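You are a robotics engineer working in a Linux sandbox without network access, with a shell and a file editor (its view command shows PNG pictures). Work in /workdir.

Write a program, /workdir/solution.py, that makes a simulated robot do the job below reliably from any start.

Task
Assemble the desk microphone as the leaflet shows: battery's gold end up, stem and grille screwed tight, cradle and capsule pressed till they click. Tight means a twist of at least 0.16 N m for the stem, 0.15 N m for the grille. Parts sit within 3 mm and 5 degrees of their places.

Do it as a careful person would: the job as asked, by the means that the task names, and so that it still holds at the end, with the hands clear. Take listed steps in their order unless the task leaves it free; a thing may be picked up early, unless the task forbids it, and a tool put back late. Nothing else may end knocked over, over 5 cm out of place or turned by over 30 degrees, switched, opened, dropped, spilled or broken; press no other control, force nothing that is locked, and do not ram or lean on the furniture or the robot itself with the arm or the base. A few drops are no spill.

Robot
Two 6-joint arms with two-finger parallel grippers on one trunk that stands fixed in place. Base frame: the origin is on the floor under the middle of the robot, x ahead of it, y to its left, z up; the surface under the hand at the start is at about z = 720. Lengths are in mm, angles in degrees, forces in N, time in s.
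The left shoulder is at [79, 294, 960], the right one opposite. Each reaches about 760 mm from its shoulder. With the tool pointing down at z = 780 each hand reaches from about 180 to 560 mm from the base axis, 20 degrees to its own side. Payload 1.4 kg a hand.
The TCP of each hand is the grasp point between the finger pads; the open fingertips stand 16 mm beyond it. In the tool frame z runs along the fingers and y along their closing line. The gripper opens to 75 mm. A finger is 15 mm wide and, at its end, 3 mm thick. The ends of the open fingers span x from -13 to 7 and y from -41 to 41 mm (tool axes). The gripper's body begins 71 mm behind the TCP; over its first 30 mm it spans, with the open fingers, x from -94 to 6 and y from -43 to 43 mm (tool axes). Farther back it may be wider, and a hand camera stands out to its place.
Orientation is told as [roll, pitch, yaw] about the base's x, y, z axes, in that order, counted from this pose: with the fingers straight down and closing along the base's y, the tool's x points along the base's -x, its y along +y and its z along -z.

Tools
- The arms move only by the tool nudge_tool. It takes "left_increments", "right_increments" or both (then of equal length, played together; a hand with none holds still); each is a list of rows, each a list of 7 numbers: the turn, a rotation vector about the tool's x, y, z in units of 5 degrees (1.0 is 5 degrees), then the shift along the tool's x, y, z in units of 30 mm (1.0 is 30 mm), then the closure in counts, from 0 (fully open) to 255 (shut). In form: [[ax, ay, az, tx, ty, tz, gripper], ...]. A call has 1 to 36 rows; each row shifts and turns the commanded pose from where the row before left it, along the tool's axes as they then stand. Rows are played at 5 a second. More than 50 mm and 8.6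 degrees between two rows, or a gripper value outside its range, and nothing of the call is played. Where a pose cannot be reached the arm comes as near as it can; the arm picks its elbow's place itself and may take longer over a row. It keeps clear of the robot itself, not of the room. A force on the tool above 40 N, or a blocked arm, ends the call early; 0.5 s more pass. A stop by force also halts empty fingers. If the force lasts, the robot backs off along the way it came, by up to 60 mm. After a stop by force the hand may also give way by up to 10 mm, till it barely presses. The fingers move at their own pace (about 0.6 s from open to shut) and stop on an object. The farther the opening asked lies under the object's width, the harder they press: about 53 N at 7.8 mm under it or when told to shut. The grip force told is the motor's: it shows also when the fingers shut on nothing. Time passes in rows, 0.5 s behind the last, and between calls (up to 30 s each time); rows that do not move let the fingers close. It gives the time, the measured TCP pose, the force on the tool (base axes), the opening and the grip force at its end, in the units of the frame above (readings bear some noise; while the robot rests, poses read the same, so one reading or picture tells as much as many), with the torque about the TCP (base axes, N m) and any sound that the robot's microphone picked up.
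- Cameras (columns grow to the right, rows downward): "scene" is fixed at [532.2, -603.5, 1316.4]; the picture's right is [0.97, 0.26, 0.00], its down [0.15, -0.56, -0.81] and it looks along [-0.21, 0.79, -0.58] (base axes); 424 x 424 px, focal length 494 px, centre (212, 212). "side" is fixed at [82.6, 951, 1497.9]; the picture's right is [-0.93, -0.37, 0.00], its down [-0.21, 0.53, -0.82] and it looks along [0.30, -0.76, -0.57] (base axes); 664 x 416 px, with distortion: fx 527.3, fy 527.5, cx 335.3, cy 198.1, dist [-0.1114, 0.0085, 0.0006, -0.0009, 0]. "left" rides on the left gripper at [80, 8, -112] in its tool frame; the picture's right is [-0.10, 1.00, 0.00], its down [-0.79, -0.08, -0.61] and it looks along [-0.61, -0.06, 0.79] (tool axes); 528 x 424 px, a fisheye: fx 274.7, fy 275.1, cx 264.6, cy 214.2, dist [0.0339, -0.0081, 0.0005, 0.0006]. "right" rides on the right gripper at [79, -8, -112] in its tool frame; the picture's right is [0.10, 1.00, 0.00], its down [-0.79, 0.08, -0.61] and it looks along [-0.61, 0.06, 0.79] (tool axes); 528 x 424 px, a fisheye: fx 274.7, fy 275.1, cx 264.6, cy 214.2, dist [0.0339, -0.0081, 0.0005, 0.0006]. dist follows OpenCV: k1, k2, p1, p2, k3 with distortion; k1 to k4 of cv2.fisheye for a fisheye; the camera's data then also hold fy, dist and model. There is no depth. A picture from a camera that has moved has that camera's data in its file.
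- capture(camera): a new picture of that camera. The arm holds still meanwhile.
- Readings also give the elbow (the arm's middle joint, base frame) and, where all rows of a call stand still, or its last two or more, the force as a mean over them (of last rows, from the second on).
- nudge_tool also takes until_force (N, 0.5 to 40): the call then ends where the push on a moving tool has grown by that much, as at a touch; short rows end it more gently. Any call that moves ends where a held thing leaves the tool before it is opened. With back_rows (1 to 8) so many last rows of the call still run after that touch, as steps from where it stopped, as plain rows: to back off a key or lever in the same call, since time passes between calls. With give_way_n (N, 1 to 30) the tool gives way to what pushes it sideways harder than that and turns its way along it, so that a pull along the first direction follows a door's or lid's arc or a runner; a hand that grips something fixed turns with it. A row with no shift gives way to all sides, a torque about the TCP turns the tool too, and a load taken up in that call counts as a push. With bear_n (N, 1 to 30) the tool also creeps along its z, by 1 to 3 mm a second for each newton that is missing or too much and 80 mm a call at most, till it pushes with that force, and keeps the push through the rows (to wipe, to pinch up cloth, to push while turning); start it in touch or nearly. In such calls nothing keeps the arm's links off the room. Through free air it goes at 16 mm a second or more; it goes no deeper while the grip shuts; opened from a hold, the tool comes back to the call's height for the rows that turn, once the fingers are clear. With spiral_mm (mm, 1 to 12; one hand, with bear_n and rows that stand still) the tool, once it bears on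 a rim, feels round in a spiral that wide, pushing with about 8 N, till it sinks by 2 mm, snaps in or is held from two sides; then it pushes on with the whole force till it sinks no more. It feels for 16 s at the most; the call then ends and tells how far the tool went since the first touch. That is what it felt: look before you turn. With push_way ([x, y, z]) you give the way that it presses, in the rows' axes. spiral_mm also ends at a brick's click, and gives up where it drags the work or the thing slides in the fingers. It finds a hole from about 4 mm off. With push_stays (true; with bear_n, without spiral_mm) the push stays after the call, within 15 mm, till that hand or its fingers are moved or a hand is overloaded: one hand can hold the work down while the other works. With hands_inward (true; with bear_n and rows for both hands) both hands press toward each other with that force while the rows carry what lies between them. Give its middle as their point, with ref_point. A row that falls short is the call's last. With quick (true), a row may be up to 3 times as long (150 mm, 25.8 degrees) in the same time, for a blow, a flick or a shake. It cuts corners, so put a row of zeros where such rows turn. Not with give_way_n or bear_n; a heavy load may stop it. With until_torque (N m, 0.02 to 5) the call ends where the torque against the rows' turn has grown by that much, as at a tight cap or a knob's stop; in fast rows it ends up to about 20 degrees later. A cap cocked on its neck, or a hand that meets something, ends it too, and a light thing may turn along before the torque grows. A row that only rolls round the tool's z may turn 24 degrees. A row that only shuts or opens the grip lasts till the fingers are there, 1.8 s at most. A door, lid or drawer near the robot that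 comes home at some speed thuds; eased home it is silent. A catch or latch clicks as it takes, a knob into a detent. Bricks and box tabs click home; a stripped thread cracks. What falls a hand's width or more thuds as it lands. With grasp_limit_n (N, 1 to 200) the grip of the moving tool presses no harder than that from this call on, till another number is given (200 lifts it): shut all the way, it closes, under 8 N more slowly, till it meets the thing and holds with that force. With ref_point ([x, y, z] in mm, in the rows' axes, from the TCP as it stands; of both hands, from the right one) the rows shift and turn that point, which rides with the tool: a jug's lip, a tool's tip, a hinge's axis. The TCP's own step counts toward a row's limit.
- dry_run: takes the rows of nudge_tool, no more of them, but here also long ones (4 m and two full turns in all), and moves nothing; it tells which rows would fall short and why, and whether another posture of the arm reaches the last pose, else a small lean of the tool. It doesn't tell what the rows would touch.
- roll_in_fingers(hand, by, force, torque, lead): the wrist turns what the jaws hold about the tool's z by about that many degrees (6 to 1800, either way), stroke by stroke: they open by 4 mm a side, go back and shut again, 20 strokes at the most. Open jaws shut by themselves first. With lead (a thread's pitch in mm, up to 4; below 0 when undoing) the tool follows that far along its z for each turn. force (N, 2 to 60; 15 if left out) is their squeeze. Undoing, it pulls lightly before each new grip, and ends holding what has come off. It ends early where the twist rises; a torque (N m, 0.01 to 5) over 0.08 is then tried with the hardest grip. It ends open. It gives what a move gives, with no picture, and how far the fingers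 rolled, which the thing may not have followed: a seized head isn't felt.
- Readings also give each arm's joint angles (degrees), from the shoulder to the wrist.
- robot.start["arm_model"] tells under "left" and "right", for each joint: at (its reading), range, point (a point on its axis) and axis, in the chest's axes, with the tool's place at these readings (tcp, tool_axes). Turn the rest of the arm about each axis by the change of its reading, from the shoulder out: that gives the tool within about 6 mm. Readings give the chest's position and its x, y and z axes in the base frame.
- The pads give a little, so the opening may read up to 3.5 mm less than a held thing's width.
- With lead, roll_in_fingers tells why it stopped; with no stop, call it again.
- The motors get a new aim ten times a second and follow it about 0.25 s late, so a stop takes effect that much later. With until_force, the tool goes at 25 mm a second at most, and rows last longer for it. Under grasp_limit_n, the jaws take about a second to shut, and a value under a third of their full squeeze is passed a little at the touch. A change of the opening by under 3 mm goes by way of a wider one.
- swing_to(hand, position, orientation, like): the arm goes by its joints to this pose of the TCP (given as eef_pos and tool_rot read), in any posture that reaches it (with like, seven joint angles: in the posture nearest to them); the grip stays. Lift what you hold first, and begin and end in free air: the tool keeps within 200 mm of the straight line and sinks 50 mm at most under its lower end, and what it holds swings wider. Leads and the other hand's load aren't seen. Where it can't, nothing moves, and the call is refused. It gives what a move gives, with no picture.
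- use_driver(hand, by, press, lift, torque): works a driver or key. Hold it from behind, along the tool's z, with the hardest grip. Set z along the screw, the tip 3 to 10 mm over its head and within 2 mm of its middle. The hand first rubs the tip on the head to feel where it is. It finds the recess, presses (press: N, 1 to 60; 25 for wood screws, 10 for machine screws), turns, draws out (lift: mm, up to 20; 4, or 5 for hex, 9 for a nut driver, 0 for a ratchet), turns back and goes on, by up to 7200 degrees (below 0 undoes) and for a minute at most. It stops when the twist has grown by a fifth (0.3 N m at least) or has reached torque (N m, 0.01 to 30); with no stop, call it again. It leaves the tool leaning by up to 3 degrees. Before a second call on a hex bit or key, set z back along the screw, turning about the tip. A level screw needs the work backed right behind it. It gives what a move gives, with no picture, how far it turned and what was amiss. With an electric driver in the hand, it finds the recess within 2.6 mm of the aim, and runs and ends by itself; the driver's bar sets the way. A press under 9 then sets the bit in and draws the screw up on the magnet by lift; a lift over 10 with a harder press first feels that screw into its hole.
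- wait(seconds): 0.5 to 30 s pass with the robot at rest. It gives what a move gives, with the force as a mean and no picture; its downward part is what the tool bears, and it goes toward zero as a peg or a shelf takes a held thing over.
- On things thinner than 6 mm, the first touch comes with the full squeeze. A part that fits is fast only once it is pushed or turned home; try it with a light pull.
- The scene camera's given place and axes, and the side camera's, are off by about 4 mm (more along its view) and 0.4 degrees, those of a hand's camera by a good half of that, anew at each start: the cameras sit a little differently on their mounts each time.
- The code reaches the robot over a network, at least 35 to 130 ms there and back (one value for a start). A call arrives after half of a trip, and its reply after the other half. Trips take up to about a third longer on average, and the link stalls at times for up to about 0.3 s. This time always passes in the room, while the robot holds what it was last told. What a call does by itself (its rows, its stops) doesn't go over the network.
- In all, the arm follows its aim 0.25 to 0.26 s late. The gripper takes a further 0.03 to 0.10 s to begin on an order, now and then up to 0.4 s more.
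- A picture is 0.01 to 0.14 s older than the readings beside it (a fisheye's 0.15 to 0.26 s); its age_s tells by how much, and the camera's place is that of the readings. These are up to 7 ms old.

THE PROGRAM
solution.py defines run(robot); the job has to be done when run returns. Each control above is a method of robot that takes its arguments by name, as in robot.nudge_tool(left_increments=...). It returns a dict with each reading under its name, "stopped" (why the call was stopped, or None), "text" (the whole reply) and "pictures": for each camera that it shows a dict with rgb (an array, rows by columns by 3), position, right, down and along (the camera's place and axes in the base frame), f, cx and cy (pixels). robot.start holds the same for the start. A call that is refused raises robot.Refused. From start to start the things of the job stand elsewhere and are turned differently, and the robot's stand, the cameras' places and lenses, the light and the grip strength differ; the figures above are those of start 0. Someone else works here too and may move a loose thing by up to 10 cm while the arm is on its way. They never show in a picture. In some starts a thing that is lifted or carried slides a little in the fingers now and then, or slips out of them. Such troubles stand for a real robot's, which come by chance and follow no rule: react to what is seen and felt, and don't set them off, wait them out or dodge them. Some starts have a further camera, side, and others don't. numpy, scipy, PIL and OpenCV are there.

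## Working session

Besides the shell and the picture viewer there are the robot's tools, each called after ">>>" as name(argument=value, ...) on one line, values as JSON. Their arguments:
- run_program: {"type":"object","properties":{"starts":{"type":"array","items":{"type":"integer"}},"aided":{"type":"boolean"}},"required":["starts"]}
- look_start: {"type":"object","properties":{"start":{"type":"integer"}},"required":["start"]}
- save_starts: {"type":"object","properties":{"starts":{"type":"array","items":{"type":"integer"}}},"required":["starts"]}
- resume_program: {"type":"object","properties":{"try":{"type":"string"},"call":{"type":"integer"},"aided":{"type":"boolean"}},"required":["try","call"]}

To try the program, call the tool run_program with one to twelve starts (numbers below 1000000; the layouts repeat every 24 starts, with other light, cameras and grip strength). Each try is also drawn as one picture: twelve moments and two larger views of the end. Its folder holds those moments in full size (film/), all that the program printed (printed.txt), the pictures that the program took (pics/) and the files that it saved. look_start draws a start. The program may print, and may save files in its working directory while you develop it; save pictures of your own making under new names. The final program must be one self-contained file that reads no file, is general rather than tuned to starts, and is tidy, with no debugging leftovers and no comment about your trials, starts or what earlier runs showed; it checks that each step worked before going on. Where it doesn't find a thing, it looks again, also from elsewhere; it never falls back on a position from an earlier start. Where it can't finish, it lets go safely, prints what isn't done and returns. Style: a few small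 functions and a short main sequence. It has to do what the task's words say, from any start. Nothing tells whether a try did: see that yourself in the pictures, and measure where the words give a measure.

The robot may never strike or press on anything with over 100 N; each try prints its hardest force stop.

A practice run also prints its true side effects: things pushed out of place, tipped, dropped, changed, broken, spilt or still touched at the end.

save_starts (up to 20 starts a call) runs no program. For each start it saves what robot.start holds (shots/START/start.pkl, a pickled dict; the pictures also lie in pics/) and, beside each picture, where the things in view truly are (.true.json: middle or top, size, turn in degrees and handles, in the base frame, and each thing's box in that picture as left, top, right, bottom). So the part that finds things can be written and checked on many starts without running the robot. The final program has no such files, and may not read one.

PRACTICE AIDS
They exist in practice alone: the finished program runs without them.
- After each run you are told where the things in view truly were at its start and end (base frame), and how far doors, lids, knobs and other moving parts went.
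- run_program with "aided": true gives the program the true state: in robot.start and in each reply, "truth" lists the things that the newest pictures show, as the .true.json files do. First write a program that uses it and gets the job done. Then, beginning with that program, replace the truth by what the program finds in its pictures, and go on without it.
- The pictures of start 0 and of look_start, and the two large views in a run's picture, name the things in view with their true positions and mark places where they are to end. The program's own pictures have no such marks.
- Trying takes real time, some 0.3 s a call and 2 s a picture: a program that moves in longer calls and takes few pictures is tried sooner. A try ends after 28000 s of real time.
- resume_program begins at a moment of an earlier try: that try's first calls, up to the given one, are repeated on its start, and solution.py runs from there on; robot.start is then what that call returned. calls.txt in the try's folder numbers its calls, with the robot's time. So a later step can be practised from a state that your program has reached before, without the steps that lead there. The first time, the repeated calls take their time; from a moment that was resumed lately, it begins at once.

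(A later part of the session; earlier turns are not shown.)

```bash
cd /workdir && cat src/d_move.py src/f_world.py
```

```text
def beads(start, end, radius):
    """Balls (x, y, z, radius) that cover a rod."""
    count = int(norm(np.subtract(end, start)) / (1.2 * radius)) + 2
    return [[*point, radius] for point in np.linspace(start, end, count)]


def hand_balls(width):
    """Balls that cover the gripper and its camera, in the tool's frame."""
    balls = beads((-44, 0, -100), (-44, 0, -170), 33) + beads((0, 0, -122), (70, 0, -122), 10)
    for y in (-27, 0, 27):
        balls += beads((-77, y, -85), (-11, y, -85), 20)
    for z, front, back, radius in ((13, -6, 3, 2.5), (8, -9, 3, 3), (2, -13, 3, 3.5), (-6, -18, 3, 4),
                                   (-15, -24, 3, 5), (-27, -30, 1, 7), (-41, -38, -1, 10), (-58, -82, -2, 13)):
        for y in np.array((-1, 1)) * (width / 2 + 0.7 * radius):
            balls += beads((front, y, z), (back, y, z), radius)
    return np.array(balls + [[88, y, -122, 17] for y in (-9, 9)])


LINK_BALLS = {2: np.array(beads((0, 0, 30), (245, 0, 60), 34)),
              4: np.array([(64, 0, 0, 40), (35, 0, 0, 36), (-10, 0, 0, 36), (0, 0, 74, 42)], float)}
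PLATFORM = Shape([box(-100, 160, -450, 450, 780, 858)]
                 + [lathe((75, 858), (75, 1000), centre=(60, y)) for y in (-300, 300)], outlined=False)


def stance(point, heading, pitch=0):
    """The tool's pose at a point, with its fingers swung from straight down toward the heading."""
    return frame(point, np.multiply.outer(heading, Z)) @ spin(Y, -np.asarray(pitch)) @ DOWN


class Arm:
    """Moves one arm to true poses, clear of what is known."""

    def __init__(self, side, world):
        self.side, self.world, start = side, world, world.robot.start
        self.kin = Kinematics(side, world.estimate, start)
        self.camera = Body("camera", None, world.estimate)
        self.camera.put(self.kin, inv(self.kin.read) @ camera_pose(start["pictures"][side]), [2.3] * 3 + [0.25] * 3)
        self.hand = [Body("hand", shape, world.estimate) for shape in (FINGERS[-1], FINGERS[1], PALM)]
        self.rest = stance((230, 1.35 * self.kin.mount[1], 985), 0)
        self.aim, self.closure = self.kin.read, 0           # what the motors were last told
        self.sag = np.eye(4)                                # from the reading to the aim, in free air
        self.held, self.grip, self.retreat = None, None, None

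    @property
    def pose(self):
        return self.kin.pose

    @property
    def other(self):
        return next(arm for arm in self.world.arms if arm is not self)

    def shift_to(self, pose, start):
        """The shift of the TCP, or of the underside of what is held, between two poses of the tool."""
        return ((pose - start) @ (self.held.local if self.held else np.eye(4)))[:3, 3]

    def take(self, reading):
        self.kin.take(reading)
        self.width, self.force = reading[f"{self.side}_width"], np.array(reading[f"{self.side}_force"])
        for body, side in zip(self.hand, (-1, 1, 0)):
            body.put(self.kin, frame(side * self.width / 2 * Y), [0, 0.3 * abs(side), 0, 0, 0, 0])

    def balls(self, poses, width, load=None):
        """Centres and radii of balls that cover the arm and its load at these poses."""
        frames = self.kin.base @ joint_frames(self.kin.solve(poses))
        groups = [(6, hand_balls(width)), *LINK_BALLS.items()]
        if load:
            groups.append((6, np.pad(carry(load.local, load.shape.edges[::9, :3]), ((0, 0), (0, 1)))))
        centres = [carry(frames[..., link, :, :], balls[:, :3]) for link, balls in groups]
        return np.concatenate(centres, -2), np.concatenate([balls[:, 3] for _, balls in groups])

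    def gaps(self, poses, width, ignored=(), beside=None):
        """Each ball's distance from the nearest obstacle; the other arm may be imagined elsewhere."""
        centres, radii = self.balls(poses, width, None if self.held in ignored else self.held)
        gaps = self.world.clearance(centres, [self.held, *ignored])
        theirs, sizes = self.other.balls(*beside or (self.other.pose, self.other.width))
        near = ((centres > theirs.min(0) - 110) & (centres < theirs.max(0) + 110)).all(-1)
        gaps[near] = np.minimum(gaps[near], (cdist(centres[near], theirs) - sizes).min(1))
        return gaps - radii

    def room(self, poses, width, ignored=(), beside=None):
        """How well the arm fits at these poses: 0 is touching or out of reach, 1 is ample."""
        room = (self.kin.slack(poses) / 16).clip(0, 1)
        reached = room > 0
        if reached.any():
            gaps = self.gaps(poses[reached], width, ignored, beside)
            ample, hand = np.full(gaps.shape[-1], 30.0), hand_balls(width)
            ample[:len(hand)] = np.interp(-hand[:, 2], (-13, 60, 120), (6, 20, 30))
            centres, radii = self.balls(poses[reached], width)
            tidy = np.interp((self.world.clutter_gaps(centres) - radii).min(-1), (0, 12), (0.5, 1))
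            room[reached] = np.minimum(room[reached], (gaps / ample).min(-1)) * tidy
        return room

    def rows(self, aims):
        steps = inv([self.aim, *aims[:-1]]) @ aims
        rows = [[*turn_of(step) / 5, *step[:3, 3] / 30, self.closure] for step in steps]
        return {f"{self.side}_increments": np.array(rows).tolist()}

    def allowed(self, poses):
        """Whether the robot's own check lets the arm through these poses."""
        aims = self.kin.readings_at(poses[::-(len(poses) // 36 + 1)][::-1])
        return "every row is in reach" in self.world.robot.dry_run(**self.rows(aims))["text"]

    def play(self, aims, shift=45, turn=8, **options):
        """Goes through poses as they read. Returns whether a stop on torque ended that."""
        aims = np.vstack([straight(*ends, shift, turn) for ends in itertools.pairwise([self.aim, *aims])])
        for first in range(0, len(aims), 36):
            reply = self.world.robot.nudge_tool(**self.rows(aims[first:first + 36]), **options)
            self.world.take(reply)
            anew = reply["stopped"] or "now the measured" in reply["text"]
            self.aim = self.kin.read if anew else aims[:first + 36][-1]
            if reply["stopped"] and "torque grew" not in reply["stopped"]:
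                raise Trouble(reply["stopped"])
            if reply["stopped"]:
                return True
        return False

    def aims_for(self, poses):
        if self.kin.slack(poses).min() < min(self.kin.slack(self.pose), 0) - 2.5:
            raise Trouble(f"the {self.side} arm can't reach that far")
        return self.kin.readings_at(poses)

    def follow(self, poses, *pace):
        """Goes through true poses in free air."""
        droop = self.shift_to(self.sag @ self.kin.read, self.kin.read)[2]
        self.play(raised(self.aims_for(poses), np.clip(droop, 0, 15) * bool(self.held)), *pace)
        if (apart(self.aim, self.kin.read) > (28, 8)).any():
            self.relax()
            raise Trouble(f"the {self.side} arm has fallen short")
        self.sag = self.aim @ inv(self.kin.read)

    def creep(self, goal, way, pace=12, push=6, near=0.8, done=lambda: False):
        """Nears the goal along a way, mending its course step by step, till it is there or is
        held back with so many newtons."""
        mendings = 3
        for _ in range(40):
            miss, lag = self.shift_to(goal, self.pose), self.shift_to(self.aim, self.sag @ self.kin.read)
            left, resistance = miss @ way, min(-self.force @ way, lag @ way)
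            mendings, aside = mendings - (left < near), norm(miss - left * way)
            there = left < near and (aside < near or mendings < 0)
            if there or resistance > (push if aside < 6 else 6) or lag @ way > 5 + 2.5 * push or done():
                break
            step = min(np.clip(0.45 * left, 3, pace) + np.clip(0.4 * resistance - 1, 0, 4), max(left, 1.5))
            target, drift = self.sag @ self.aims_for(goal), 0.8 * (lag - lag @ way * way)
            ahead = self.shift_to(self.aim, target) @ way + step * (left >= near)
            self.play([frame(ahead * way + drift.clip(-3, 3)) @ target], 12, 4)

    def relax(self):
        """Stops pushing."""
        if apart(self.aim, self.kin.read)[0] > 4:
            self.play([self.kin.read], 10, 4)

    def leg(self, start, end, pace):
        """Poses on the joints' straight way from start to end, setting off and arriving gently."""
        start, end = self.kin.solve(start), self.kin.solve(end)
        poses = joint_frames(np.linspace(start, end, 6))[:, 6]
        stretch = abs(np.log(max(start[2] - STRAIGHT, 10) / max(end[2] - STRAIGHT, 10)))
        count = int(max(*7.9 * apart(poses[:-1], poses[1:]) * (1, 6) / pace, 18 * stretch)) + 2
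        shares = np.sin(np.arange(1, count + 1) * np.pi / 2 / count) ** 2
        return self.kin.base @ joint_frames(start + np.outer(shares, end - start))[:, 6]

    def ways_to(self, goal, margin, detours):
        """Yields short ways to the goal, as poses, that keep a margin from everything."""
        ends = np.array([self.pose, goal])
        places, leasts = self.balls(ends, self.width, self.held)[0], self.gaps(ends, self.width)

        def clear(start, end):
            poses = self.leg(start, end, 22)
            gone = norm(self.balls(poses, self.width, self.held)[0][:, None] - places)
            needed = np.minimum(leasts.min(1)[:, None] - 2 + 0.01 * margin * gone, margin).min(1)
            return (self.gaps(poses, self.width) > needed).all()

        def near(end):
            inward = (self.kin.mount - end[:3, 3]) * (1, 1, 0)
            shifts = RANDOM.uniform((-0.05, 0), (0.4, 260), (detours, 2)) @ np.array([inward, Z])
            shifts += RANDOM.normal(0, 0.15, (detours, 3)) * norm(shifts)[:, None]
            poses = frame(shifts) @ end @ frame(np.outer(RANDOM.uniform(-40, 0, detours), Z))
            poses = poses @ spin(Y, RANDOM.normal(0, 0.08, detours) * norm(shifts))
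            return [end] + [via for via in poses[self.kin.slack(poses) > 4] if clear(end, via)]

        ways = np.array([(ends[0], *vias, goal) for vias in itertools.product(near(ends[0]), near(goal))])
        lengths = norm(np.diff(self.kin.solve(ways), axis=1) * (4, 4, 3, 2, 2, 1)).sum(1)
        ways = list(ways[lengths.argsort()])
        for way in ways[:40] + ways[40::len(ways) // 150 + 1]:
            if clear(*way[1:3]):
                yield np.vstack([self.leg(a, b, 36) for a, b in itertools.pairwise(way) if (a != b).any()])

    def travel(self, goal):
        """Goes to a pose by a way that keeps clear of everything."""
        if (apart(self.pose, goal) < (10, 4)).all():
            return
        for margin, detours in ((25, 1), (25, 25), (18, 60), (8, 120)):
            for way in itertools.islice(self.ways_to(goal, margin, detours), 4):
                if self.allowed(way):
                    return self.follow(way)
        if goal is self.rest or apart(self.pose, self.rest)[0] < 30:
            raise Trouble(f"the {self.side} arm has no clear way")
        self.travel(self.rest)
        self.travel(goal)

    def set_grip(self, width, **options):
        self.closure = float(np.clip(255 * (1 - width / 75), 0, 255))
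        self.play([self.aim], **options)
        if 0 < width < self.width - 8:
            self.set_grip(75)
            raise Trouble("something is between the fingers")


# ---------------------------------------------------------------------------------- world

CELL = 8
CELLS = table_grid(CELL)


class World:
    """All that is known: the arms, the things, and where the table is bare."""

    def __init__(self, robot):
        self.robot, self.estimate = robot, Filter()
        self.clicks = self.failures = self.lenience = 0
        self.things = {name: Body(name, SHAPES[name], self.estimate) for name in (*PATCHES, "shield")}
        self.things["next leaflet"] = Body("leaflet", SHAPES["leaflet"], self.estimate)
        self.arms = [Arm(side, self) for side in ("left", "right")]
        self.bare, self.from_clutter = np.zeros(CELLS.shape[:2]), np.full(CELLS.shape[:2], 100.0)
        self.take(robot.start)

    @property
    def known(self):
        return [body for body in self.things.values() if body.known]

    @property
    def in_sight(self):
        return self.arms[0].hand + self.arms[1].hand + self.known

    def whim(self, count=None):
        """Random factors on the merits of plans, so that a plan that has failed isn't made again."""
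        return RANDOM.uniform(1 - 0.12 * min(self.failures, 4), 1, count)

    def listen(self, reply):
        """Counts the catches that have clicked in and not come out again."""
        sounds = " ".join(line for line in reply["text"].splitlines() if line.startswith("heard"))
        self.clicks = max(self.clicks + ("snap" in sounds) - ("pop" in sounds), 0)
        return reply

    def take(self, reply):
        self.listen(reply)
        for arm in self.arms:
            arm.take(reply)

    def clearance(self, points, ignored=()):
        """The points' distance from the table, the robot's platform and the things."""
        gaps = np.minimum(points[..., 2] - TABLE_Z, PLATFORM.distance(points) - 10)
        for body in self.known:
            if body not in ignored:
                gaps = np.minimum(gaps, body.shape.distance(carry(inv(body.pose), points)))
        return gaps

    def capture(self, arm):
        """A picture from the arm's camera, once the arm has come to rest."""
        self.take(self.robot.wait(seconds=0.5 if arm.kin.joints[2] > STRAIGHT + 45 else 2))
        return self.listen(self.robot.capture(camera=arm.side))["pictures"][arm.side]

    def look(self, *arms, data=None):
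        """Corrects the estimate by a picture from each of these arms; paper is too soft for that.
        Returns the first picture and the sightings in it."""
        views, held = [(arm.camera, Picture(data or self.capture(arm))) for arm in arms], arms[0].held
        rigid = [body for body in self.known if body.name != "leaflet" and body is not held]
        for body in self.known:
            body.seen = False
        sightings = [absorb(self.estimate, *view, arm.hand[:2] + rigid, self.in_sight) for arm, view in zip(arms, views)]
        if held:
            follow_slide(arms[0], views)
            for view, found in zip(views, sightings):
                found.update(absorb(self.estimate, *view, [held], self.in_sight))
        self.log_views(views, sightings)
        return views[0][1], sightings[0]

    def survey(self, arm, data=None):
        """Looks, and searches the picture for all that is unknown or not where it was."""
        picture, sightings = self.look(arm, data=data)
        seen = [body.seen for body in sightings if body.root.parent is None]
        if len(seen) > 2 and np.mean(seen) < 0.35:
            arm.kin.doubt(6)
            picture, sightings = self.look(arm)
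        holder, shield = self.things["holder"], self.things["shield"]
        for key, body in self.things.items():
            if body.name == "leaflet":
                self.search_leaflet(body, -550 * (key != "leaflet"), arm, picture)
            elif body.parent is None and body.name in PATCHES and (body is not holder or shield.parent in (None, holder)):
                self.search(body, arm, picture)
        if holder.known and (not shield.known or shield.parent is holder and shield in sightings and not shield.seen):
            shield.put(holder, frame(4 * Z), (0.5, 0.5, 0.3, 4, 4, 3))
            absorb(self.estimate, arm.camera, picture, [shield], self.in_sight)
        self.map_table(arm, picture)

    def search(self, body, arm, picture):
        others = arm.hand + arm.other.hand + [other for other in self.known if other.root is not body]
        riders = [other for other in self.known if other.parent and other.root.name == body.name == "foot"]
        view, needed = (arm.camera, picture, others + riders), NEEDED[body.name]
        present, share = rating(body, body.pose, *view) if body.known else (0, 1)
        if present > needed - 0.15:
            return
        best, pose = best_fit(body, poses_in_view(body, arm.camera, picture, others), *view)
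        self.log(body, present, best, pose, share)
        if best > needed + (0.1 * (share < 0.5) if body.known else -self.lenience):
            body.put(None, pose, body.freedom * (50, 50, 0, 0, 0, 20))
            absorb(self.estimate, arm.camera, picture, [body], [body, *others, *riders], LEEWAY)
        elif share > 0.7 and present < needed - 0.45:
            body.known = False

    def search_leaflet(self, body, aside, arm, picture):
        """The leaflets stand side by side behind the holder."""
        holder = self.things["holder"]
        if holder.known:
            view = arm.camera, picture, arm.hand + [other for other in self.known if other is not body]
            places = np.mgrid[aside:aside + 260:10, 110:210:6, -12:13:3].reshape(3, -1).T
            best, pose = best_fit(body, holder.pose @ frame(places * (1, 1, 0), places * Z), *view)
            present = rating(body, body.pose, *view)[0] if body.known else 0
            self.log(body, present, best, pose, 1)
            if best > max(NEEDED["leaflet"], present + 0.1, min(body.rated, 1.45)):
                body.put(holder, inv(holder.pose) @ pose, np.zeros(6))
                body.rated = best

    def log(self, *a):
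        pass

    log_slide = log_views = log

    def map_table(self, arm, picture):
        """Notes where the picture shows bare table (up to 1) and where something else (down to -1)."""
        points = carry(inv(arm.camera.pose), CELLS)
        pixels = picture.project(points)
        seen = picture.shows(pixels) & (norm(points) < 1.6 * (arm.camera.pose[2, 3] - TABLE_Z))
        seen[seen] = ~hidden(CELLS[seen], arm.camera.pose, arm.hand + self.known)
        green = np.maximum(picture.materials["table"], picture.materials["mirror"])[picture.index(pixels)] > 0.15
        self.bare[seen] = (self.bare + np.where(green, 1, -0.6))[seen].clip(-1, 1)
        self.bare[self.clearance(CELLS + 25 * Z) < 14] = 0
        self.from_clutter = CELL * distance_transform_edt(cv2.blur(self.bare, (2, 2)) > -0.5)

    def clutter_gaps(self, points):
        """The points' distance from what lies on the table unknown, taken as 30 mm high."""
        cells = np.rint((points - CELLS[0, 0])[..., :2] / CELL).clip(0, np.array(self.bare.shape) - 1).astype(int)
        return np.hypot(self.from_clutter[cells[..., 0], cells[..., 1]], (points[..., 2] - TABLE_Z - 30).clip(0))

    def bare_spots(self, count):
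        """Some roomy places on the table, where both arms reach well."""
        free = CELL * distance_transform_edt(self.bare > 0)
        free = np.minimum(free, self.clearance(CELLS + 70 * Z))
        merits = (free.clip(0, 70) - 0.1 * norm(CELLS - (400, 0, TABLE_Z)) + RANDOM.uniform(0, 10, free.shape))[free > 35]
        return CELLS[free > 35][np.argsort(-merits)[:count * 5:5]]

    def outlook(self, point):
        """An arm and a pose from which its camera has a good view of a place on the table."""
        options = []
        for arm in self.arms:
            turns, pitches = np.mgrid[-60:61:15, -10:51:10].reshape(2, -1)
            radial = np.degrees(np.arctan2(*(point - arm.kin.mount)[1::-1]))
            poses = stance(point, radial / 2 + turns, pitches) @ frame(np.outer(-215 - abs(pitches), Z))
            room = arm.room(poses, arm.width, beside=(arm.other.rest, 75)).clip(0, 0.6)
            merits = room - abs(pitches - 15) / 150 - abs(turns) / 300 + RANDOM.uniform(0, 0.2, len(room))
            options += [(merit, arm, pose) for merit, pose in zip(merits[room > 0.3], poses[room > 0.3])]
        return max(options, key=lambda option: option[0], default=(0, None, None))[1:]

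    def side_view(self, arm, point, lowest):
        """A pose from which the other arm sees this one's load and a point under it, across this
        one's line of sight and out of its way down; else its pose of rest."""
        headings, pitches, distances = np.mgrid[-150:151:15, 10:71:15, 110:271:40].reshape(3, -1)
        poses = stance(point, headings, pitches) @ frame(30 * X - np.outer(distances, Z))
        room = np.minimum(*(arm.other.room(poses, 75, beside=(pose, arm.width + 12)) for pose in (arm.pose, lowest)))
        eyes = (poses @ arm.other.camera.local)[:, :3, 3]
        others = arm.hand + [body for body in self.known if body.shape.distance(carry(inv(body.pose), point[None])) > 0]
        others.remove(arm.held)
        targets = np.vstack([middle + ring(10, 0, count=4) for middle in (point, arm.held.pose[:3, 3])])
        shown = np.mean([~hidden(eyes, frame(target), others) for target in targets], axis=0)
        sight, sights = arm.camera.pose[:3, 3] - point, eyes - point
        across = norm(np.cross(sights, sight)) / norm(sight) / norm(sights)
        merits = room.clip(0, 0.8) * shown ** 2 * across / norm(sights) * (room > 0.5) * self.whim(len(room))
        return poses[merits.argmax()] if merits.max() > 0 else arm.other.rest
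```

```bash
cd /workdir && cat src/e_find.py src/g_plan.py
```

```text
# -------------------------------------------------------------------------------- finding

def patch(materials, points):
    """Points that show one of these materials, with the way that they face."""
    points = np.array(points, float)
    return materials.split(), points, np.broadcast_to(Z, points.shape)


def cap(materials, z, *radii):
    return patch(materials, np.vstack([ring(radius, z, count=12) for radius in radii]))


def wall(materials, radius, *heights):
    points = np.vstack([ring(radius, z, count=8) for z in heights])
    return materials.split(), points, points * (1, 1, 0) / radius


def on_sheet(across, up):
    return [SHEET[0] + a * (SHEET[1] - SHEET[0]) + u * (SHEET[3] - SHEET[0]) for a in across for u in up]


PATCHES = {                                   # the first two serve the coarse search
    "foot": [patch("dark", np.vstack([oblong(-44, 44, -56, 56, PLATE, 12)[::2], ring(28, PLATE, count=10)])),
             patch("table", [row[:3] for ends in itertools.pairwise(oblong(-62, 62, -74, 74, 9)[[0, 5, 10, 15, 0]])
                             for row in along(*ends, 25)]),
             patch("black", oblong(-3, 3, SOCKET - 1.5, SOCKET + 1.5, PLATE)[::5])],
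    "holder": [patch("white", [(x, y, 16.2) for x in (-80, -50, -35, -20, 20, 32) for y in (-12, 12)]),
               patch("table", [(x, y, 8) for x in (-95, -55, -25, 5, 47) for y in (-30, 30)] + [(-98, 0, 8), (50, 0, 8)]),
               patch("dark black", [(0, 0, z) for z in range(25, 170, 20)] + [(-18, 0, 150), (18, 0, 150)])],
    "leaflet": [patch("white steel", on_sheet(np.linspace(0.02, 0.98, 16), [0.02])),
                patch("table", [(x, -68, 0) for x in np.linspace(-200, 200, 16)]),
                patch("white steel", on_sheet([0.02, 0.98], [0.02, 0.05, 0.08, 0.11])),
                patch("table", on_sheet([-0.02, 1.02], [0, 0.02, 0.04, 0.06]))],
    "body": [wall("blue", 20.9, 10, 25, 40), cap("steel", 71, 16), cap("table blue", 71, 26)],
    "cradle": [cap("dark black", 41, 10, 23), cap("table", 27, 38), wall("cord black", 26.7, 20, 33)],
    "grille": [cap("steel", 47, 7, 16), cap("table mirror", 47, 27), wall("mirror", 22, 12, 30)],
    "sleeve": [cap("orange", 32, 6, 13), wall("orange", 17.4, 8, 20), cap("table orange", 32, 22)],
    "capsule": [cap("dark", 32, 3, 7), wall("gold", 12.9, 8, 20), cap("table gold", 32, 17)],
    "battery": [cap("gold", 48.7, 4.5), wall("green", 6.9, 8, 17, 26), cap("table gold green", 48.7, 11)],
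    "stem": [cap("steel", 36, 9.5), cap("table mirror", 36, 17), wall("mirror", 13, 10, 22)],
}
HELD_PATCHES = {name: patches[:1] + patches[2:] if name in ("cradle", "grille", "stem") else patches[:2]
                for name, patches in PATCHES.items()}
HELD_PATCHES["battery"] = [wall("green", 6.9, 5, 15, 25), wall("gold", 6.9, 37, 44)]
HELD_PATCHES["shield"] = [wall("black dark", 3.5, *range(35, 115, 15)), wall("black dark", 5, 8, 18, 26)]
SLIDE = np.array([0.5, 0.1, 0.5, 0.1, 0.6, 0.1])  # how far a thing may slide between the pads unnoticed
NEEDED = {"foot": 1.42, "holder": 1.3, "leaflet": 1.1, "body": 1.2, "cradle": 1.3, "grille": 1.27,
          "sleeve": 1.2, "capsule": 1.25, "battery": 1.1, "stem": 1.23}       # the rating that counts as a find
LEEWAY = np.diag([1.5, 1.5, 2.5, 1, 1, 1.5])  # how far a find by colours may be from the edges' fit


def likeness(patches, poses, camera, picture, others=()):
    """How well the picture's colours fit the patches at these poses (0 to 1)."""
    views, shares = inv(camera.pose) @ poses, []
    eyes = inv(views)[..., None, :3, 3]
    for materials, points, normals in patches:
        pixels = picture.project(carry(views, points))
        weights = (((eyes - points) * normals).sum(-1) / norm(eyes - points)).clip(0) * picture.shows(pixels)
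        if others:
            weights *= ~hidden(carry(poses, points), camera.pose, others)
        fits = np.max([picture.materials[name][picture.index(pixels)] for name in materials], axis=0)
        doubt = 0.05 * len(points)
        shares.append(((weights * fits).sum(-1) + 0.3 * doubt) / (weights.sum(-1) + doubt))
    return np.prod(shares, axis=0) ** (1 / len(shares))


def candidates(body, poses, camera, picture):
    """The few poses near these at which the body's colours fit best."""
    patches = PATCHES[body.name][:4 if body.name == "leaflet" else 2]
    scores = likeness(patches, poses, camera, picture)
    for _ in range(5):
        if not len(scores) or scores.max() < 0.45:
            break
        pose = poses[scores.argmax()]
        scores[(norm(poses[:, :3, 3] - pose[:3, 3]) < 25) & (poses[:, :3, 0] @ pose[:3, 0] > 0.8)] = 0
        for width in (3, 1.5):
            tries = pose @ frame(*np.split(RANDOM.normal(0, width, (150, 6)) * body.freedom, 2, axis=1))
            pose = tries[likeness(patches, tries, camera, picture).argmax()]
        yield pose


def rating(body, pose, camera, picture, others):
    """How well colours and edges fit the body near a pose (0 to 2), and what share of it is in view."""
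    kept, (body.parent, body.local) = (body.parent, body.local), (None, pose)
    sighting = Sighting(body, camera, picture, [body, *others])
    if len(sighting.points) >= 14:
        sighting.search(LEEWAY)
        fit = pose @ frame(*np.split(sighting.step, 2))
        sighting.score += likeness(PATCHES[body.name], fit, camera, picture, others)
    body.parent, body.local = kept
    return sighting.score, sighting.share


def best_fit(body, poses, camera, picture, others):
    """The best rating of the body near any of these poses, and that pose."""
    found = [(rating(body, pose, camera, picture, others)[0], pose) for pose in candidates(body, poses, camera, picture)]
    return max(found, key=lambda pair: pair[0], default=(0, None))


def slid_fit(arm, views, local, widths):
    """The best pose of the held part near one between the pads, and how well it fits (0 to 2 a view)."""
    body, kept, others = arm.held, arm.held.local, arm.world.in_sight
    for width in widths:
        body.local = local
        sightings = [Sighting(body, *view, others) for view in views]
        sightings = [sighting for sighting in sightings if len(sighting.points) >= 14]
        step, score, _ = best_step(sightings, adjoint(inv(local)) * (width, 0.3, width, 0.3, 1.3 * width, 0.3))
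        local = local @ frame(*np.split(step, 2))
    body.local, others = kept, [other for other in others if other is not body]
    colours = sum(likeness(HELD_PATCHES[body.name], arm.pose @ local, *view, others) for view in views)
    return score + 0.3 * (len(views) - len(sightings)) + colours, local


def follow_slide(arm, views):
    """Searches for the held part wherever it may have slid, and takes a clearly better fit."""
    body, down = arm.held, -arm.pose[2, :3] * (1, 0, 1)
    present = slid_fit(arm, views, body.local, [0.7])[0]
    slides = [frame(depth * down, turn * Y) for depth in (0, 10, 20) for turn in (-15, 0, 15)]
    best, local = max((slid_fit(arm, views, slide @ body.local, (3.5, 1)) for slide in slides), key=lambda fit: fit[0])
    taken = best > present + (0.3 if len(views) == 1 else 0.18)
    arm.world.log_slide(arm, present, best, local, taken)
    if taken:
        body.put(arm.kin, local, np.full(6, 0.3))
        body.slacken(2 * SLIDE)
    body.slacken(SLIDE * len(views))


def poses_in_view(body, camera, picture, others):
    """Poses all over the table at which the picture might show the body."""
    yaws = {"foot": range(0, 360, 15), "holder": range(-165, 0, 15)}.get(body.name, [0])
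    places = table_grid(10 if body.freedom[5] else 5).reshape(-1, 3)
    first = PATCHES[body.name][0]
    places = places[likeness([first], frame(places), camera, picture) > (0.15 if body.freedom[5] else 0.31)]
    middles = places + first[1][:, 2].mean() * Z
    keep = picture.shows(picture.project(carry(inv(camera.pose), middles))) & ~hidden(middles, camera.pose, others)
    for other in others:
        keep &= other.shape.distance(carry(inv(other.pose), places + 15 * Z)) > 4
    return frame(places[keep, None], np.outer(yaws, Z)).reshape(-1, 4, 4)


def table_grid(step):
    return np.moveaxis(np.mgrid[130:790:step, -460:500:step, TABLE_Z:TABLE_Z + 1], 0, -1)[:, :, 0]


# ------------------------------------------------------------------------------- planning

# A part's width between the pads, the height at which it is held and the squeeze (N); what it goes
# onto; and the heights of its underside as it meets that, as it is let go, and at the end.
Part = namedtuple("Part", "width grip squeeze mate entry rest seat")
PARTS = {
    "stem": Part(26, 21, 45, "foot", 30, 24.4, 18),
    "cradle": Part(53.4, 25, 200, "stem", 66, 54, 54),
    "body": Part(41.8, 42, 200, "cradle", 95, 71, 71),
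    "battery": Part(13.8, 44, 45, "body", 135, 114, 105),
    "capsule": Part(25.8, 19, 200, "body", 156, 136, 136),
    "sleeve": Part(34.8, 17, 30, "capsule", 174, 142, 142),
    "grille": Part(44, 28, 45, "body", 174, 136.5, 133),
    "shield": Part(7.6, 150, 200, "foot", 17.5, 4, 4),
}
CLICKS = dict(zip(PARTS, (0, 1, 1, 1, 2, 2, 2, 2)))  # how many catches have clicked with each part on
HOVER, LIFT = 45, 25                          # how far from a grip the open hand waits, and a load
THREAD = 1.2                                  # how far a turn screws a part down
SPARE = 12                                    # how much wider than a part the fingers open
PITCHES = (-42, -35, -25, -12, 0, 12, 22, 32, 40, 46, 51, 54, 57, 60)
Grip = namedtuple("Grip", "local width cost")  # the tool's pose in a part's frame
Strokes = namedtuple("Strokes", "merit arm pitch first last")


def grip_at(height, pitch, heading=0, lead=8):
    """A grip on a part's axis, which crosses the fingers so far beyond the TCP."""
    return stance(height * Z, heading, pitch) @ frame(-lead * Z)


def grips_of(name):
    """The ways to hold a part, the best first, and the turns about its axis that make no difference."""
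    part, turns = PARTS[name], np.arange(0, 360, 5)
    grips = [Grip(grip_at(part.grip + rise, pitch, 0, lead), part.width, abs(pitch - 5) / 150 + rise / 30 + (lead - 8) / 20)
             for pitch in PITCHES for rise, lead in ((0, 8), (6, 8), (0, 12), (6, 12), (10, 12))[:3 + 2 * (pitch > 45)]
             if part.grip + rise <= SHAPES[name].height - 3]
    if name == "shield":
        turns = (0, 180)
        grips += [Grip(frame(146 * Z) @ spin(Y, roll) @ grip_at(0, pitch, 90, 4), 60, 0.1 + np.hypot(pitch, roll) / 150)
                  for pitch in PITCHES for roll in (-30, -15, 0, 15, 30)]
    return sorted(grips, key=lambda grip: grip.cost), spin(Z, turns)


def seat_of(world, name, height):
    """A part's pose at a height over its place, upright on the axis of what it goes onto."""
    foot, mate = world.things["foot"], world.things[PARTS[name].mate]
    if mate is foot:
        return foot.pose @ frame((0, SOCKET if name == "shield" else STUD, height))
    top = (inv(foot.pose) @ mate.pose @ frame(mate.shape.height * Z))[:2, 3]
    return foot.pose @ frame((*top, height))


def ways_out(arm, body, tools, width, beside=None):
    """For each pose of a grip, the room on the open fingers' best straight way out, and that way."""
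    back, across = -tools[:, :3, 2], tools[:, :3, 1]
    up = Z - across * across[:, 2:]
    ways = np.array([back, back + up, up])
    ways /= norm(ways)[..., None]
    poses = frame(np.multiply.outer((HOVER / 2, HOVER), ways)) @ tools
    room = arm.room(poses, width + SPARE, [body], beside or (arm.other.rest, 75)).min(0)
    best = (room.clip(None, 0.6) - [[0], [0.01], [0.02]]).argmax(0), np.arange(len(tools))
    return room[best], ways[best]


def best_pose(arm, body, poses, grip, lift):
    """Which of the body's poses leaves the arm most room to come, grip and lift, and that room."""
    if not len(poses):
        return 0, 0
    tools = poses @ grip.local
    room = arm.room(raised(tools, np.array([[0], [lift]])), grip.width + SPARE, [body], (arm.other.rest, 75)).min(0)
    good = room > max(0, 0.5 * room.max())
    if good.any():
        room[good] = np.minimum(room[good], ways_out(arm, body, tools[good], grip.width)[0])
        room[~good] = room[~good].clip(None, 0)
    merits = room + (0.1 * (np.roll(room, 2) + np.roll(room, -2)) if len(room) > 2 else 0)
    merits = merits * arm.world.whim(len(room)) + 0.0005 * arm.kin.slack(tools).clip(0, 60) - 0.0005 * abs(arm.kin.solve(tools)[:, 5])
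    return merits.argmax(), room[merits.argmax()]


def plan_grip(world, body, seats=(), lift=0):
    """The arm and the grip with most room both at the body and at one of the seats."""
    (grips, turns), best = grips_of(body.name), (0, None, None)
    for grip, arm in itertools.product(grips, world.arms):
        if best[0] < 1 - grip.cost:
            turn, room = best_pose(arm, body, body.pose @ turns, grip, LIFT)
            if room > 0 and len(seats):
                room = min(room, best_pose(arm, body, (seats[:, None] @ turns).reshape(-1, 4, 4), grip, lift)[1])
            merit = np.interp(room, (0, 0.6, 1), (0, 0.9, 1)) * (1 - grip.cost) * world.whim()
            if merit > best[0]:
                best = merit, arm, grip._replace(local=turns[turn] @ grip.local)
    return best


def plan_strokes(body, arms, height, longest, beside=None):
    """The arm, and its pitch and headings, for the best strokes round the body."""
    options, headings, width = [Strokes(0, None, 0, 0, 0)], np.arange(200, -201, -5), PARTS[body.name].width
    for arm, pitch in itertools.product(arms, (0, 10, 20, 30, 40, 50)):
        tools = frame(body.pose[:3, 3]) @ grip_at(height, pitch, headings)
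        room = arm.room(tools, width + SPARE, [body], beside or (arm.other.rest, 75))
        room[arm.kin.slack(tools) < 5] = 0
        firsts = np.flatnonzero(room > 0.15)
        for first, entry in zip(firsts, ways_out(arm, body, tools[firsts], width, beside)[0]):
            least = np.minimum.accumulate(room[first:first + longest // 5 + 1]).clip(None, entry)
            merits = (least.clip(0, 0.6) + least / 50) * np.sqrt(np.arange(len(least))) * (least > 0.15) * (1 - pitch / 80)
            options.append(Strokes(merits.max() * arm.world.whim(), arm, pitch, headings[first], headings[first + merits.argmax()]))
    return max(options, key=lambda strokes: strokes.merit)


def plan_steadying(world, body, grille):
    """An arm and a low grip on the body that leave the other arm room for strokes round the grille."""
    best, axis = (0, None, None, None), frame(body.pose[:3, 3])
    for arm, heading in itertools.product(world.arms, range(-100, 101, 10)):
        grip = Grip(grip_at(33, 72, heading, 11), PARTS["body"].width, 0)
        room = best_pose(arm, body, axis[None], grip, 0)[1]
        if room > 0.1:
            strokes = plan_strokes(grille, [arm.other], 33, 45, (axis @ grip.local, grip.width))
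            if min(room, 0.6) * strokes.merit > best[0]:
                best = min(room, 0.6) * strokes.merit, arm, grip._replace(local=inv(body.pose) @ axis @ grip.local), strokes
    return best
```

```bash
cd /workdir && cat src/h_job.py
```

```text
# ------------------------------------------------------------------------------- handling

LOOKOUTS = [np.array((x, y, TABLE_Z)) for x in (330, 470, 610) for y in (0, 220, -220)]


def height_of(body):
    return body.pose[2, 3] - TABLE_Z


def find(world, needed):
    """Looks round till all that matters is known, first where a lost thing last stood."""
    def missing():
        loose = [world.things[name] for name in PATCHES if name not in ("holder", "leaflet")]
        if world.things["shield"].root is not world.things["foot"]:
            loose += [world.things[name] for name in ("holder", "shield", "leaflet")]
        return [body for body in loose if not body.known]

    for world.lenience in (0, 0.08, 0.16):
        for place in [body.pose[:3, 3] for body in missing() if body.pose[2, 3]] + LOOKOUTS:
            arm, pose = world.outlook(place) if missing() else (None, None)
            if arm:
                arm.other.travel(arm.other.rest)
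                arm.travel(pose)
                world.survey(arm)
        lost = [body.name for body in (needed, needed.root, world.things["foot"], world.things["shield"]) if not body.known]
        if not lost:
            world.lenience = 0
            return
    raise Trouble(f"the {lost[0]} is nowhere to be seen")


def check_on(arm, body):
    """Looks whether the body is still where it was, and searches for all that isn't."""
    before = body.pose
    arm.world.survey(arm)
    if not body.root.known or norm(body.pose[:3, 3] - before[:3, 3]) > 15:
        raise Trouble(f"the {body.root.name} isn't where it was")


def reach(arm, body, grip, beside=None):
    """Brings the open fingers round a body, correcting their way by pictures."""
    way = ways_out(arm, body, (body.pose @ grip.local)[None], grip.width, beside)[1][0]
    arm.set_grip(grip.width + SPARE)
    arm.travel(frame(HOVER * way) @ body.pose @ grip.local)
    check_on(arm, body)
    arm.grip, arm.retreat = grip, frame(HOVER * way) @ body.pose @ grip.local
    arm.creep(frame(16 * way) @ body.pose @ grip.local, -way, pace=20, near=8)
    arm.world.look(arm)
    if not body.seen:
        check_on(arm, body)
    arm.creep(body.pose @ grip.local, -way)
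    if apart(body.pose @ grip.local, arm.pose)[0] > 5:
        raise Trouble(f"the fingers don't get round the {body.name}")


def shut(arm, body, squeeze):
    arm.set_grip(0, grasp_limit_n=squeeze)
    if arm.width < arm.grip.width / 2 and not body.seen:
        body.lose()
    if not -5 < arm.width - arm.grip.width < 2.5:
        raise Trouble(f"the fingers haven't got hold of the {body.name}")


def take_hold(arm, body):
    """Grips the body, which then rides between the pads."""
    shut(arm, body, PARTS[body.name].squeeze)
    miss = inv(arm.pose) @ body.pose @ arm.grip.local
    body.put(arm.kin, frame(miss[:3, 3] * (1, 0, 1), turn_of(miss) * Y) @ inv(arm.grip.local), np.zeros(6))
    body.slacken((0.8, 0.3, 0.6, 0.5, 0.5, 0.5))
    arm.held = body


def let_go(arm, parent, pose, spread):
    """Opens the fingers, leaving what they held at this pose on its parent."""
    arm.relax()
    way = ways_out(arm, arm.held, arm.pose[None], arm.grip.width, (arm.other.pose, 75))[1][0]
    arm.held.put(parent, inv(parent.pose) @ pose if parent else pose, spread)
    arm.held, arm.retreat = None, frame(HOVER * way) @ arm.pose
    withdraw(arm)
    arm.world.look(arm, arm.other)


def withdraw(arm):
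    """Takes the hand back to where it last waited; a load that has slipped out counts as lost."""
    if arm.held and arm.width < arm.grip.width / 2:
        arm.held.lose()
        arm.held = None
    if arm.retreat is not None:
        goal, arm.retreat = arm.retreat, None
        arm.relax()
        if not arm.held:
            arm.set_grip(arm.grip.width + SPARE)
        arm.follow(goal[None], 7, 5)


def pick(world, body):
    """Lifts a part with a grip that also suits its place. Returns the arm."""
    part = PARTS[body.name]
    _, arm, grip = plan_grip(world, body, seat_of(world, body.name, part.rest)[None], part.entry - part.rest + LIFT)
    if arm is None:
        raise Trouble(f"there is no room to take the {body.name} to its place")
    arm.other.travel(arm.other.rest)
    reach(arm, body, grip)
    take_hold(arm, body)
    arm.retreat = raised(arm.pose, LIFT)
    withdraw(arm)
    if arm.width < grip.width / 2:
        raise Trouble("it has slipped out")
    world.look(arm)
    return arm


def is_home(body, height, clicks):
    """Whether a part is down at a height, with all catches up to it clicked in."""
    return height_of(body) < height and clicks >= CLICKS[body.name]


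def align(arm, mate, seat, entry, rest):
    """Carries the held part to right over the height where it meets a mate, while the other arm
    watches from the side; seat(height) is the part's pose there."""
    body, local, watcher = arm.held, arm.held.local, arm.other
    watcher.travel(watcher.rest)
    arm.travel(seat(entry + LIFT) @ inv(local))
    check_on(arm, mate)
    watcher.set_grip(75)
    watcher.travel(arm.world.side_view(arm, seat(entry + 5)[:3, 3], seat(rest) @ inv(body.local)))
    watcher.kin.doubt(3)
    body.slacken(2 * SLIDE)
    arm.world.look(arm, watcher)
    for above in (14, 6, 6, 6):
        if (apart(inv(local), inv(body.local)) > (12, 5)).any():
            raise Trouble("it has slid in the fingers")
        arm.retreat = seat(entry + LIFT) @ inv(body.local)
        arm.creep(seat(entry + above) @ inv(body.local), -Z, near=above / 8)
        arm.world.look(arm, watcher)
        if above < 10 and norm((seat(0) - body.pose)[:2, 3]) < 1.2:
            break


def lower(arm, seat, entry, rest):
    """Lowers the held part, and pushes it harder once it has entered its mate."""
    body = arm.held
    goal = seat(rest - 5 * (body.name != "battery" or rest == 0)) @ inv(body.local)
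    arm.creep(goal, -Z, pace=4)
    if height_of(body) < entry - 3:
        arm.creep(goal, -Z, pace=4, push=16, done=lambda: is_home(body, rest + 1, arm.world.clicks))
    if height_of(body) > rest + max(0.6 * (entry - rest), 3.5):
        raise Trouble("it doesn't go in")


def place(world, arm):
    """Carries the held part over its place, lowers it onto its mate and lets go."""
    body, foot = arm.held, world.things["foot"]
    part, turns = PARTS[body.name], grips_of(body.name)[1]
    mate, grip = world.things[part.mate], arm.grip._replace(local=inv(body.local))
    turn, room = best_pose(arm, body, seat_of(world, body.name, part.rest) @ turns, grip, part.entry - part.rest + LIFT)
    if room <= 0 or body.tries > 2:
        set_down(world, arm)
        raise Trouble("it needs another grip")
    aside = frame(RANDOM.normal(0, 0.4 * body.tries, 3) * (1, 1, 0))
    body.slacken(2 * body.tries * SLIDE)

    def seat(height):
        return aside @ seat_of(world, body.name, height) @ turns[turn]

    align(arm, mate, seat, part.entry, part.rest)
    body.tries += 1
    foot.slacken_own((1, 1, 0, 0, 0, 1))
    lower(arm, seat, part.entry, part.rest)
    drop = max(height_of(body) - part.rest, 0) / 2 + (part.rest - part.seat) * (body.name == "battery")
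    let_go(arm, mate, inv(aside) @ seat(max(height_of(body), part.rest) - drop), (0.3, 0.3, 1.5 + drop / 2, 0.5, 0.5, 0))


def set_down(world, arm):
    """Stands the held part on a bare spot, or the shield back in its holder."""
    body = arm.held
    holder, entry, rest = (world.things["holder"], 16.2, 4) if body.name == "shield" else (None, 0, 0)
    spots = holder.pose[None] if holder else frame(world.bare_spots(6))
    poses = (spots[:, None] @ grips_of(body.name)[1]).reshape(-1, 4, 4)
    index, room = best_pose(arm, body, raised(poses, rest), arm.grip._replace(local=inv(body.local)), entry + LIFT)
    if room <= 0:
        raise Trouble(f"there is no room to set the {body.name} down")

    def seat(height):
        return raised((holder.pose @ inv(spots[0]) if holder else np.eye(4)) @ poses[index], height)

    align(arm, holder or body, seat, entry, rest)
    lower(arm, seat, entry, rest)
    body.tries = 0
    let_go(arm, holder, seat(rest), (0.5, 0.5, 0.3, 2.5, 2.5, 3) if holder else 2 * body.freedom)


# ------------------------------------------------------------------------------ fastening

def press_home(world, body):
    """Presses a part that isn't yet down on its seat, or under which a catch hasn't clicked."""
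    part = PARTS[body.name]
    if height_of(body) < part.seat - 4:
        body.put(body.parent, body.local @ frame((part.seat - height_of(body)) * Z), (0.5, 0.5, 1, 0.5, 0.5, 0))
    if not (body.seen and is_home(body, part.seat + 2.5, world.clicks)):
        _, arm, grip = plan_grip(world, body)
        if arm is None:
            raise Trouble("there is no room to press it")
        arm.other.travel(arm.other.rest)
        reach(arm, body, grip)
        shut(arm, body, part.squeeze)
        arm.creep(raised(body.pose, part.seat - 8 - height_of(body)) @ grip.local, -Z, pace=4, push=20)
        body.slacken_own((0.3, 0.3, abs(height_of(body) - part.seat) + 1, 0.5, 0.5, 0))
        withdraw(arm)
        world.look(arm)
        if not is_home(body, part.seat + 3, world.clicks):
            raise Trouble("it isn't home")


def stroke(arm, body, strokes, height, slow, depth):
    """Grips, bears down by aiming so much lower, turns clockwise and opens. Returns the angle
    turned and whether the twist stopped it."""
    def tools(first, last, pace, level):
        headings = np.linspace(first, last, int(abs(last - first) / pace) + 2)
        return frame((*body.pose[:2, 3], level)) @ grip_at(0, strokes.pitch, headings)

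    shut(arm, body, 200 if slow else 30)
    start, last = arm.pose, max(strokes.last, strokes.first - 50) if slow else strokes.last
    aims = arm.aims_for(tools(strokes.first, last, 1.5 if slow else 6.5, (start @ frame(8 * Z))[2, 3] - depth))
    arm.play(aims[:1], 6)
    stopped = arm.play(aims[1:], until_torque=0.35 if slow else 0.2)
    turned = -turn_of(arm.pose @ inv(start))[2]
    arm.relax()
    arm.set_grip(arm.grip.width + SPARE)
    body.root.slacken_own((0.7, 0.7, 0, 0, 0, 1))
    body.nudge(-np.clip(height_of(body) - PARTS[body.name].seat, 0, THREAD * max(turned, 0) / 360) * np.eye(6)[2])
    body.slacken_own((0.1, 0.1, 0.7, 0.2, 0.2, 0))
    arm.follow(tools(strokes.first - max(turned, 8), strokes.first, 7.5, body.pose[2, 3] + height)[1:])
    return turned, stopped


def screw(world, body, strokes, height, angle, beside=None):
    """Turns a part stroke by stroke, by an angle at most. Returns whether it has come tight."""
    arm, slow, tight = strokes.arm, beside is not None, False
    if arm is None:
        raise Trouble("there is no room to turn it")
    local = inv(body.pose) @ frame(body.pose[:3, 3]) @ grip_at(height, strokes.pitch, strokes.first)
    reach(arm, body, Grip(local, PARTS[body.name].width, 0), beside)
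    while angle > 0 and not tight:
        turned, stopped = stroke(arm, body, strokes, height, slow, 28 if slow and not beside else 11)
        angle, tight, slow = angle - max(turned, 20), slow and stopped, stopped or beside is not None
        world.look(arm)
    withdraw(arm)
    body.slacken_own((0.1, 0.1, 1.5, 0.2, 0.2, 0))
    world.look(arm)
    return tight


def screw_alone(world, body, angle):
    strokes = plan_strokes(body, world.arms, PARTS[body.name].grip + 2, 170)
    if strokes.arm:
        strokes.arm.other.travel(strokes.arm.other.rest)
    return screw(world, body, strokes, PARTS[body.name].grip + 2, angle)


def screw_stem(world, stem):
    if not screw_alone(world, stem, 2600) or height_of(stem) > PARTS["stem"].seat + 2.5:
        raise Trouble("it hasn't come tight on its seat")


def screw_grille(world, grille):
    """Runs the grille down, and tightens it while the other hand keeps the body from turning."""
    body = world.things["body"]
    screw_alone(world, grille, 400 * (height_of(grille) - PARTS["grille"].seat))
    _, arm, grip, strokes = plan_steadying(world, body, grille)
    if arm is None:
        raise Trouble("there is no room for two hands")
    arm.other.travel(arm.other.rest)
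    reach(arm, body, grip)
    shut(arm, body, 200)
    body.slacken_own((0.3, 0.3, 0.3, 1, 1, 0))
    tight = screw(world, grille, strokes, 33, 600, (arm.pose, arm.width))
    arm.other.travel(arm.other.rest)
    withdraw(arm)
    body.slacken_own((0.3, 0.3, 0.3, 1, 1, 0))
    world.look(arm)
    arm.travel(arm.rest)
    if not tight or height_of(grille) > PARTS["grille"].seat + 2.5:
        raise Trouble("it hasn't come tight on its seat")


# -------------------------------------------------------------------------------- the job

def fit(world, body):
    """Puts a part in its place and fastens it, trying again from wherever a try has left it."""
    for world.failures in range(12):
        try:
            for arm in sorted(world.arms, key=lambda arm: -arm.pose[2, 3]):
                withdraw(arm)
            find(world, body)
            if body.root is not world.things["foot"]:
                place(world, next((arm for arm in world.arms if arm.held), None) or pick(world, body))
            return {"stem": screw_stem, "grille": screw_grille}.get(body.name, press_home)(world, body)
        except (Trouble, world.robot.Refused) as trouble:
            print(f"{body.name}: {trouble}")
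    raise Trouble(f"the {body.name} can't be fitted")


def clear_hands(world):
    """Sets down what is still held and takes both hands away."""
    for arm in sorted(world.arms, key=lambda arm: -arm.pose[2, 3]) * 3:
        try:
            withdraw(arm)
            if arm.held:
                set_down(world, arm)
            arm.travel(arm.rest)
        except (Trouble, world.robot.Refused) as trouble:
            print(f"{arm.side} hand: {trouble}")


def run(robot):
    world, left = World(robot), list(PARTS)
    try:
        for arm in world.arms:
            world.survey(arm, robot.start["pictures"][arm.side])
        while left:
            fit(world, world.things[left[0]])
            left.pop(0)
    except (Trouble, robot.Refused) as trouble:
        print(f"Stopped: {trouble}")
    clear_hands(world)
    print(f"Not done: {', '.join(left)}" if left else "The microphone is assembled.")
```

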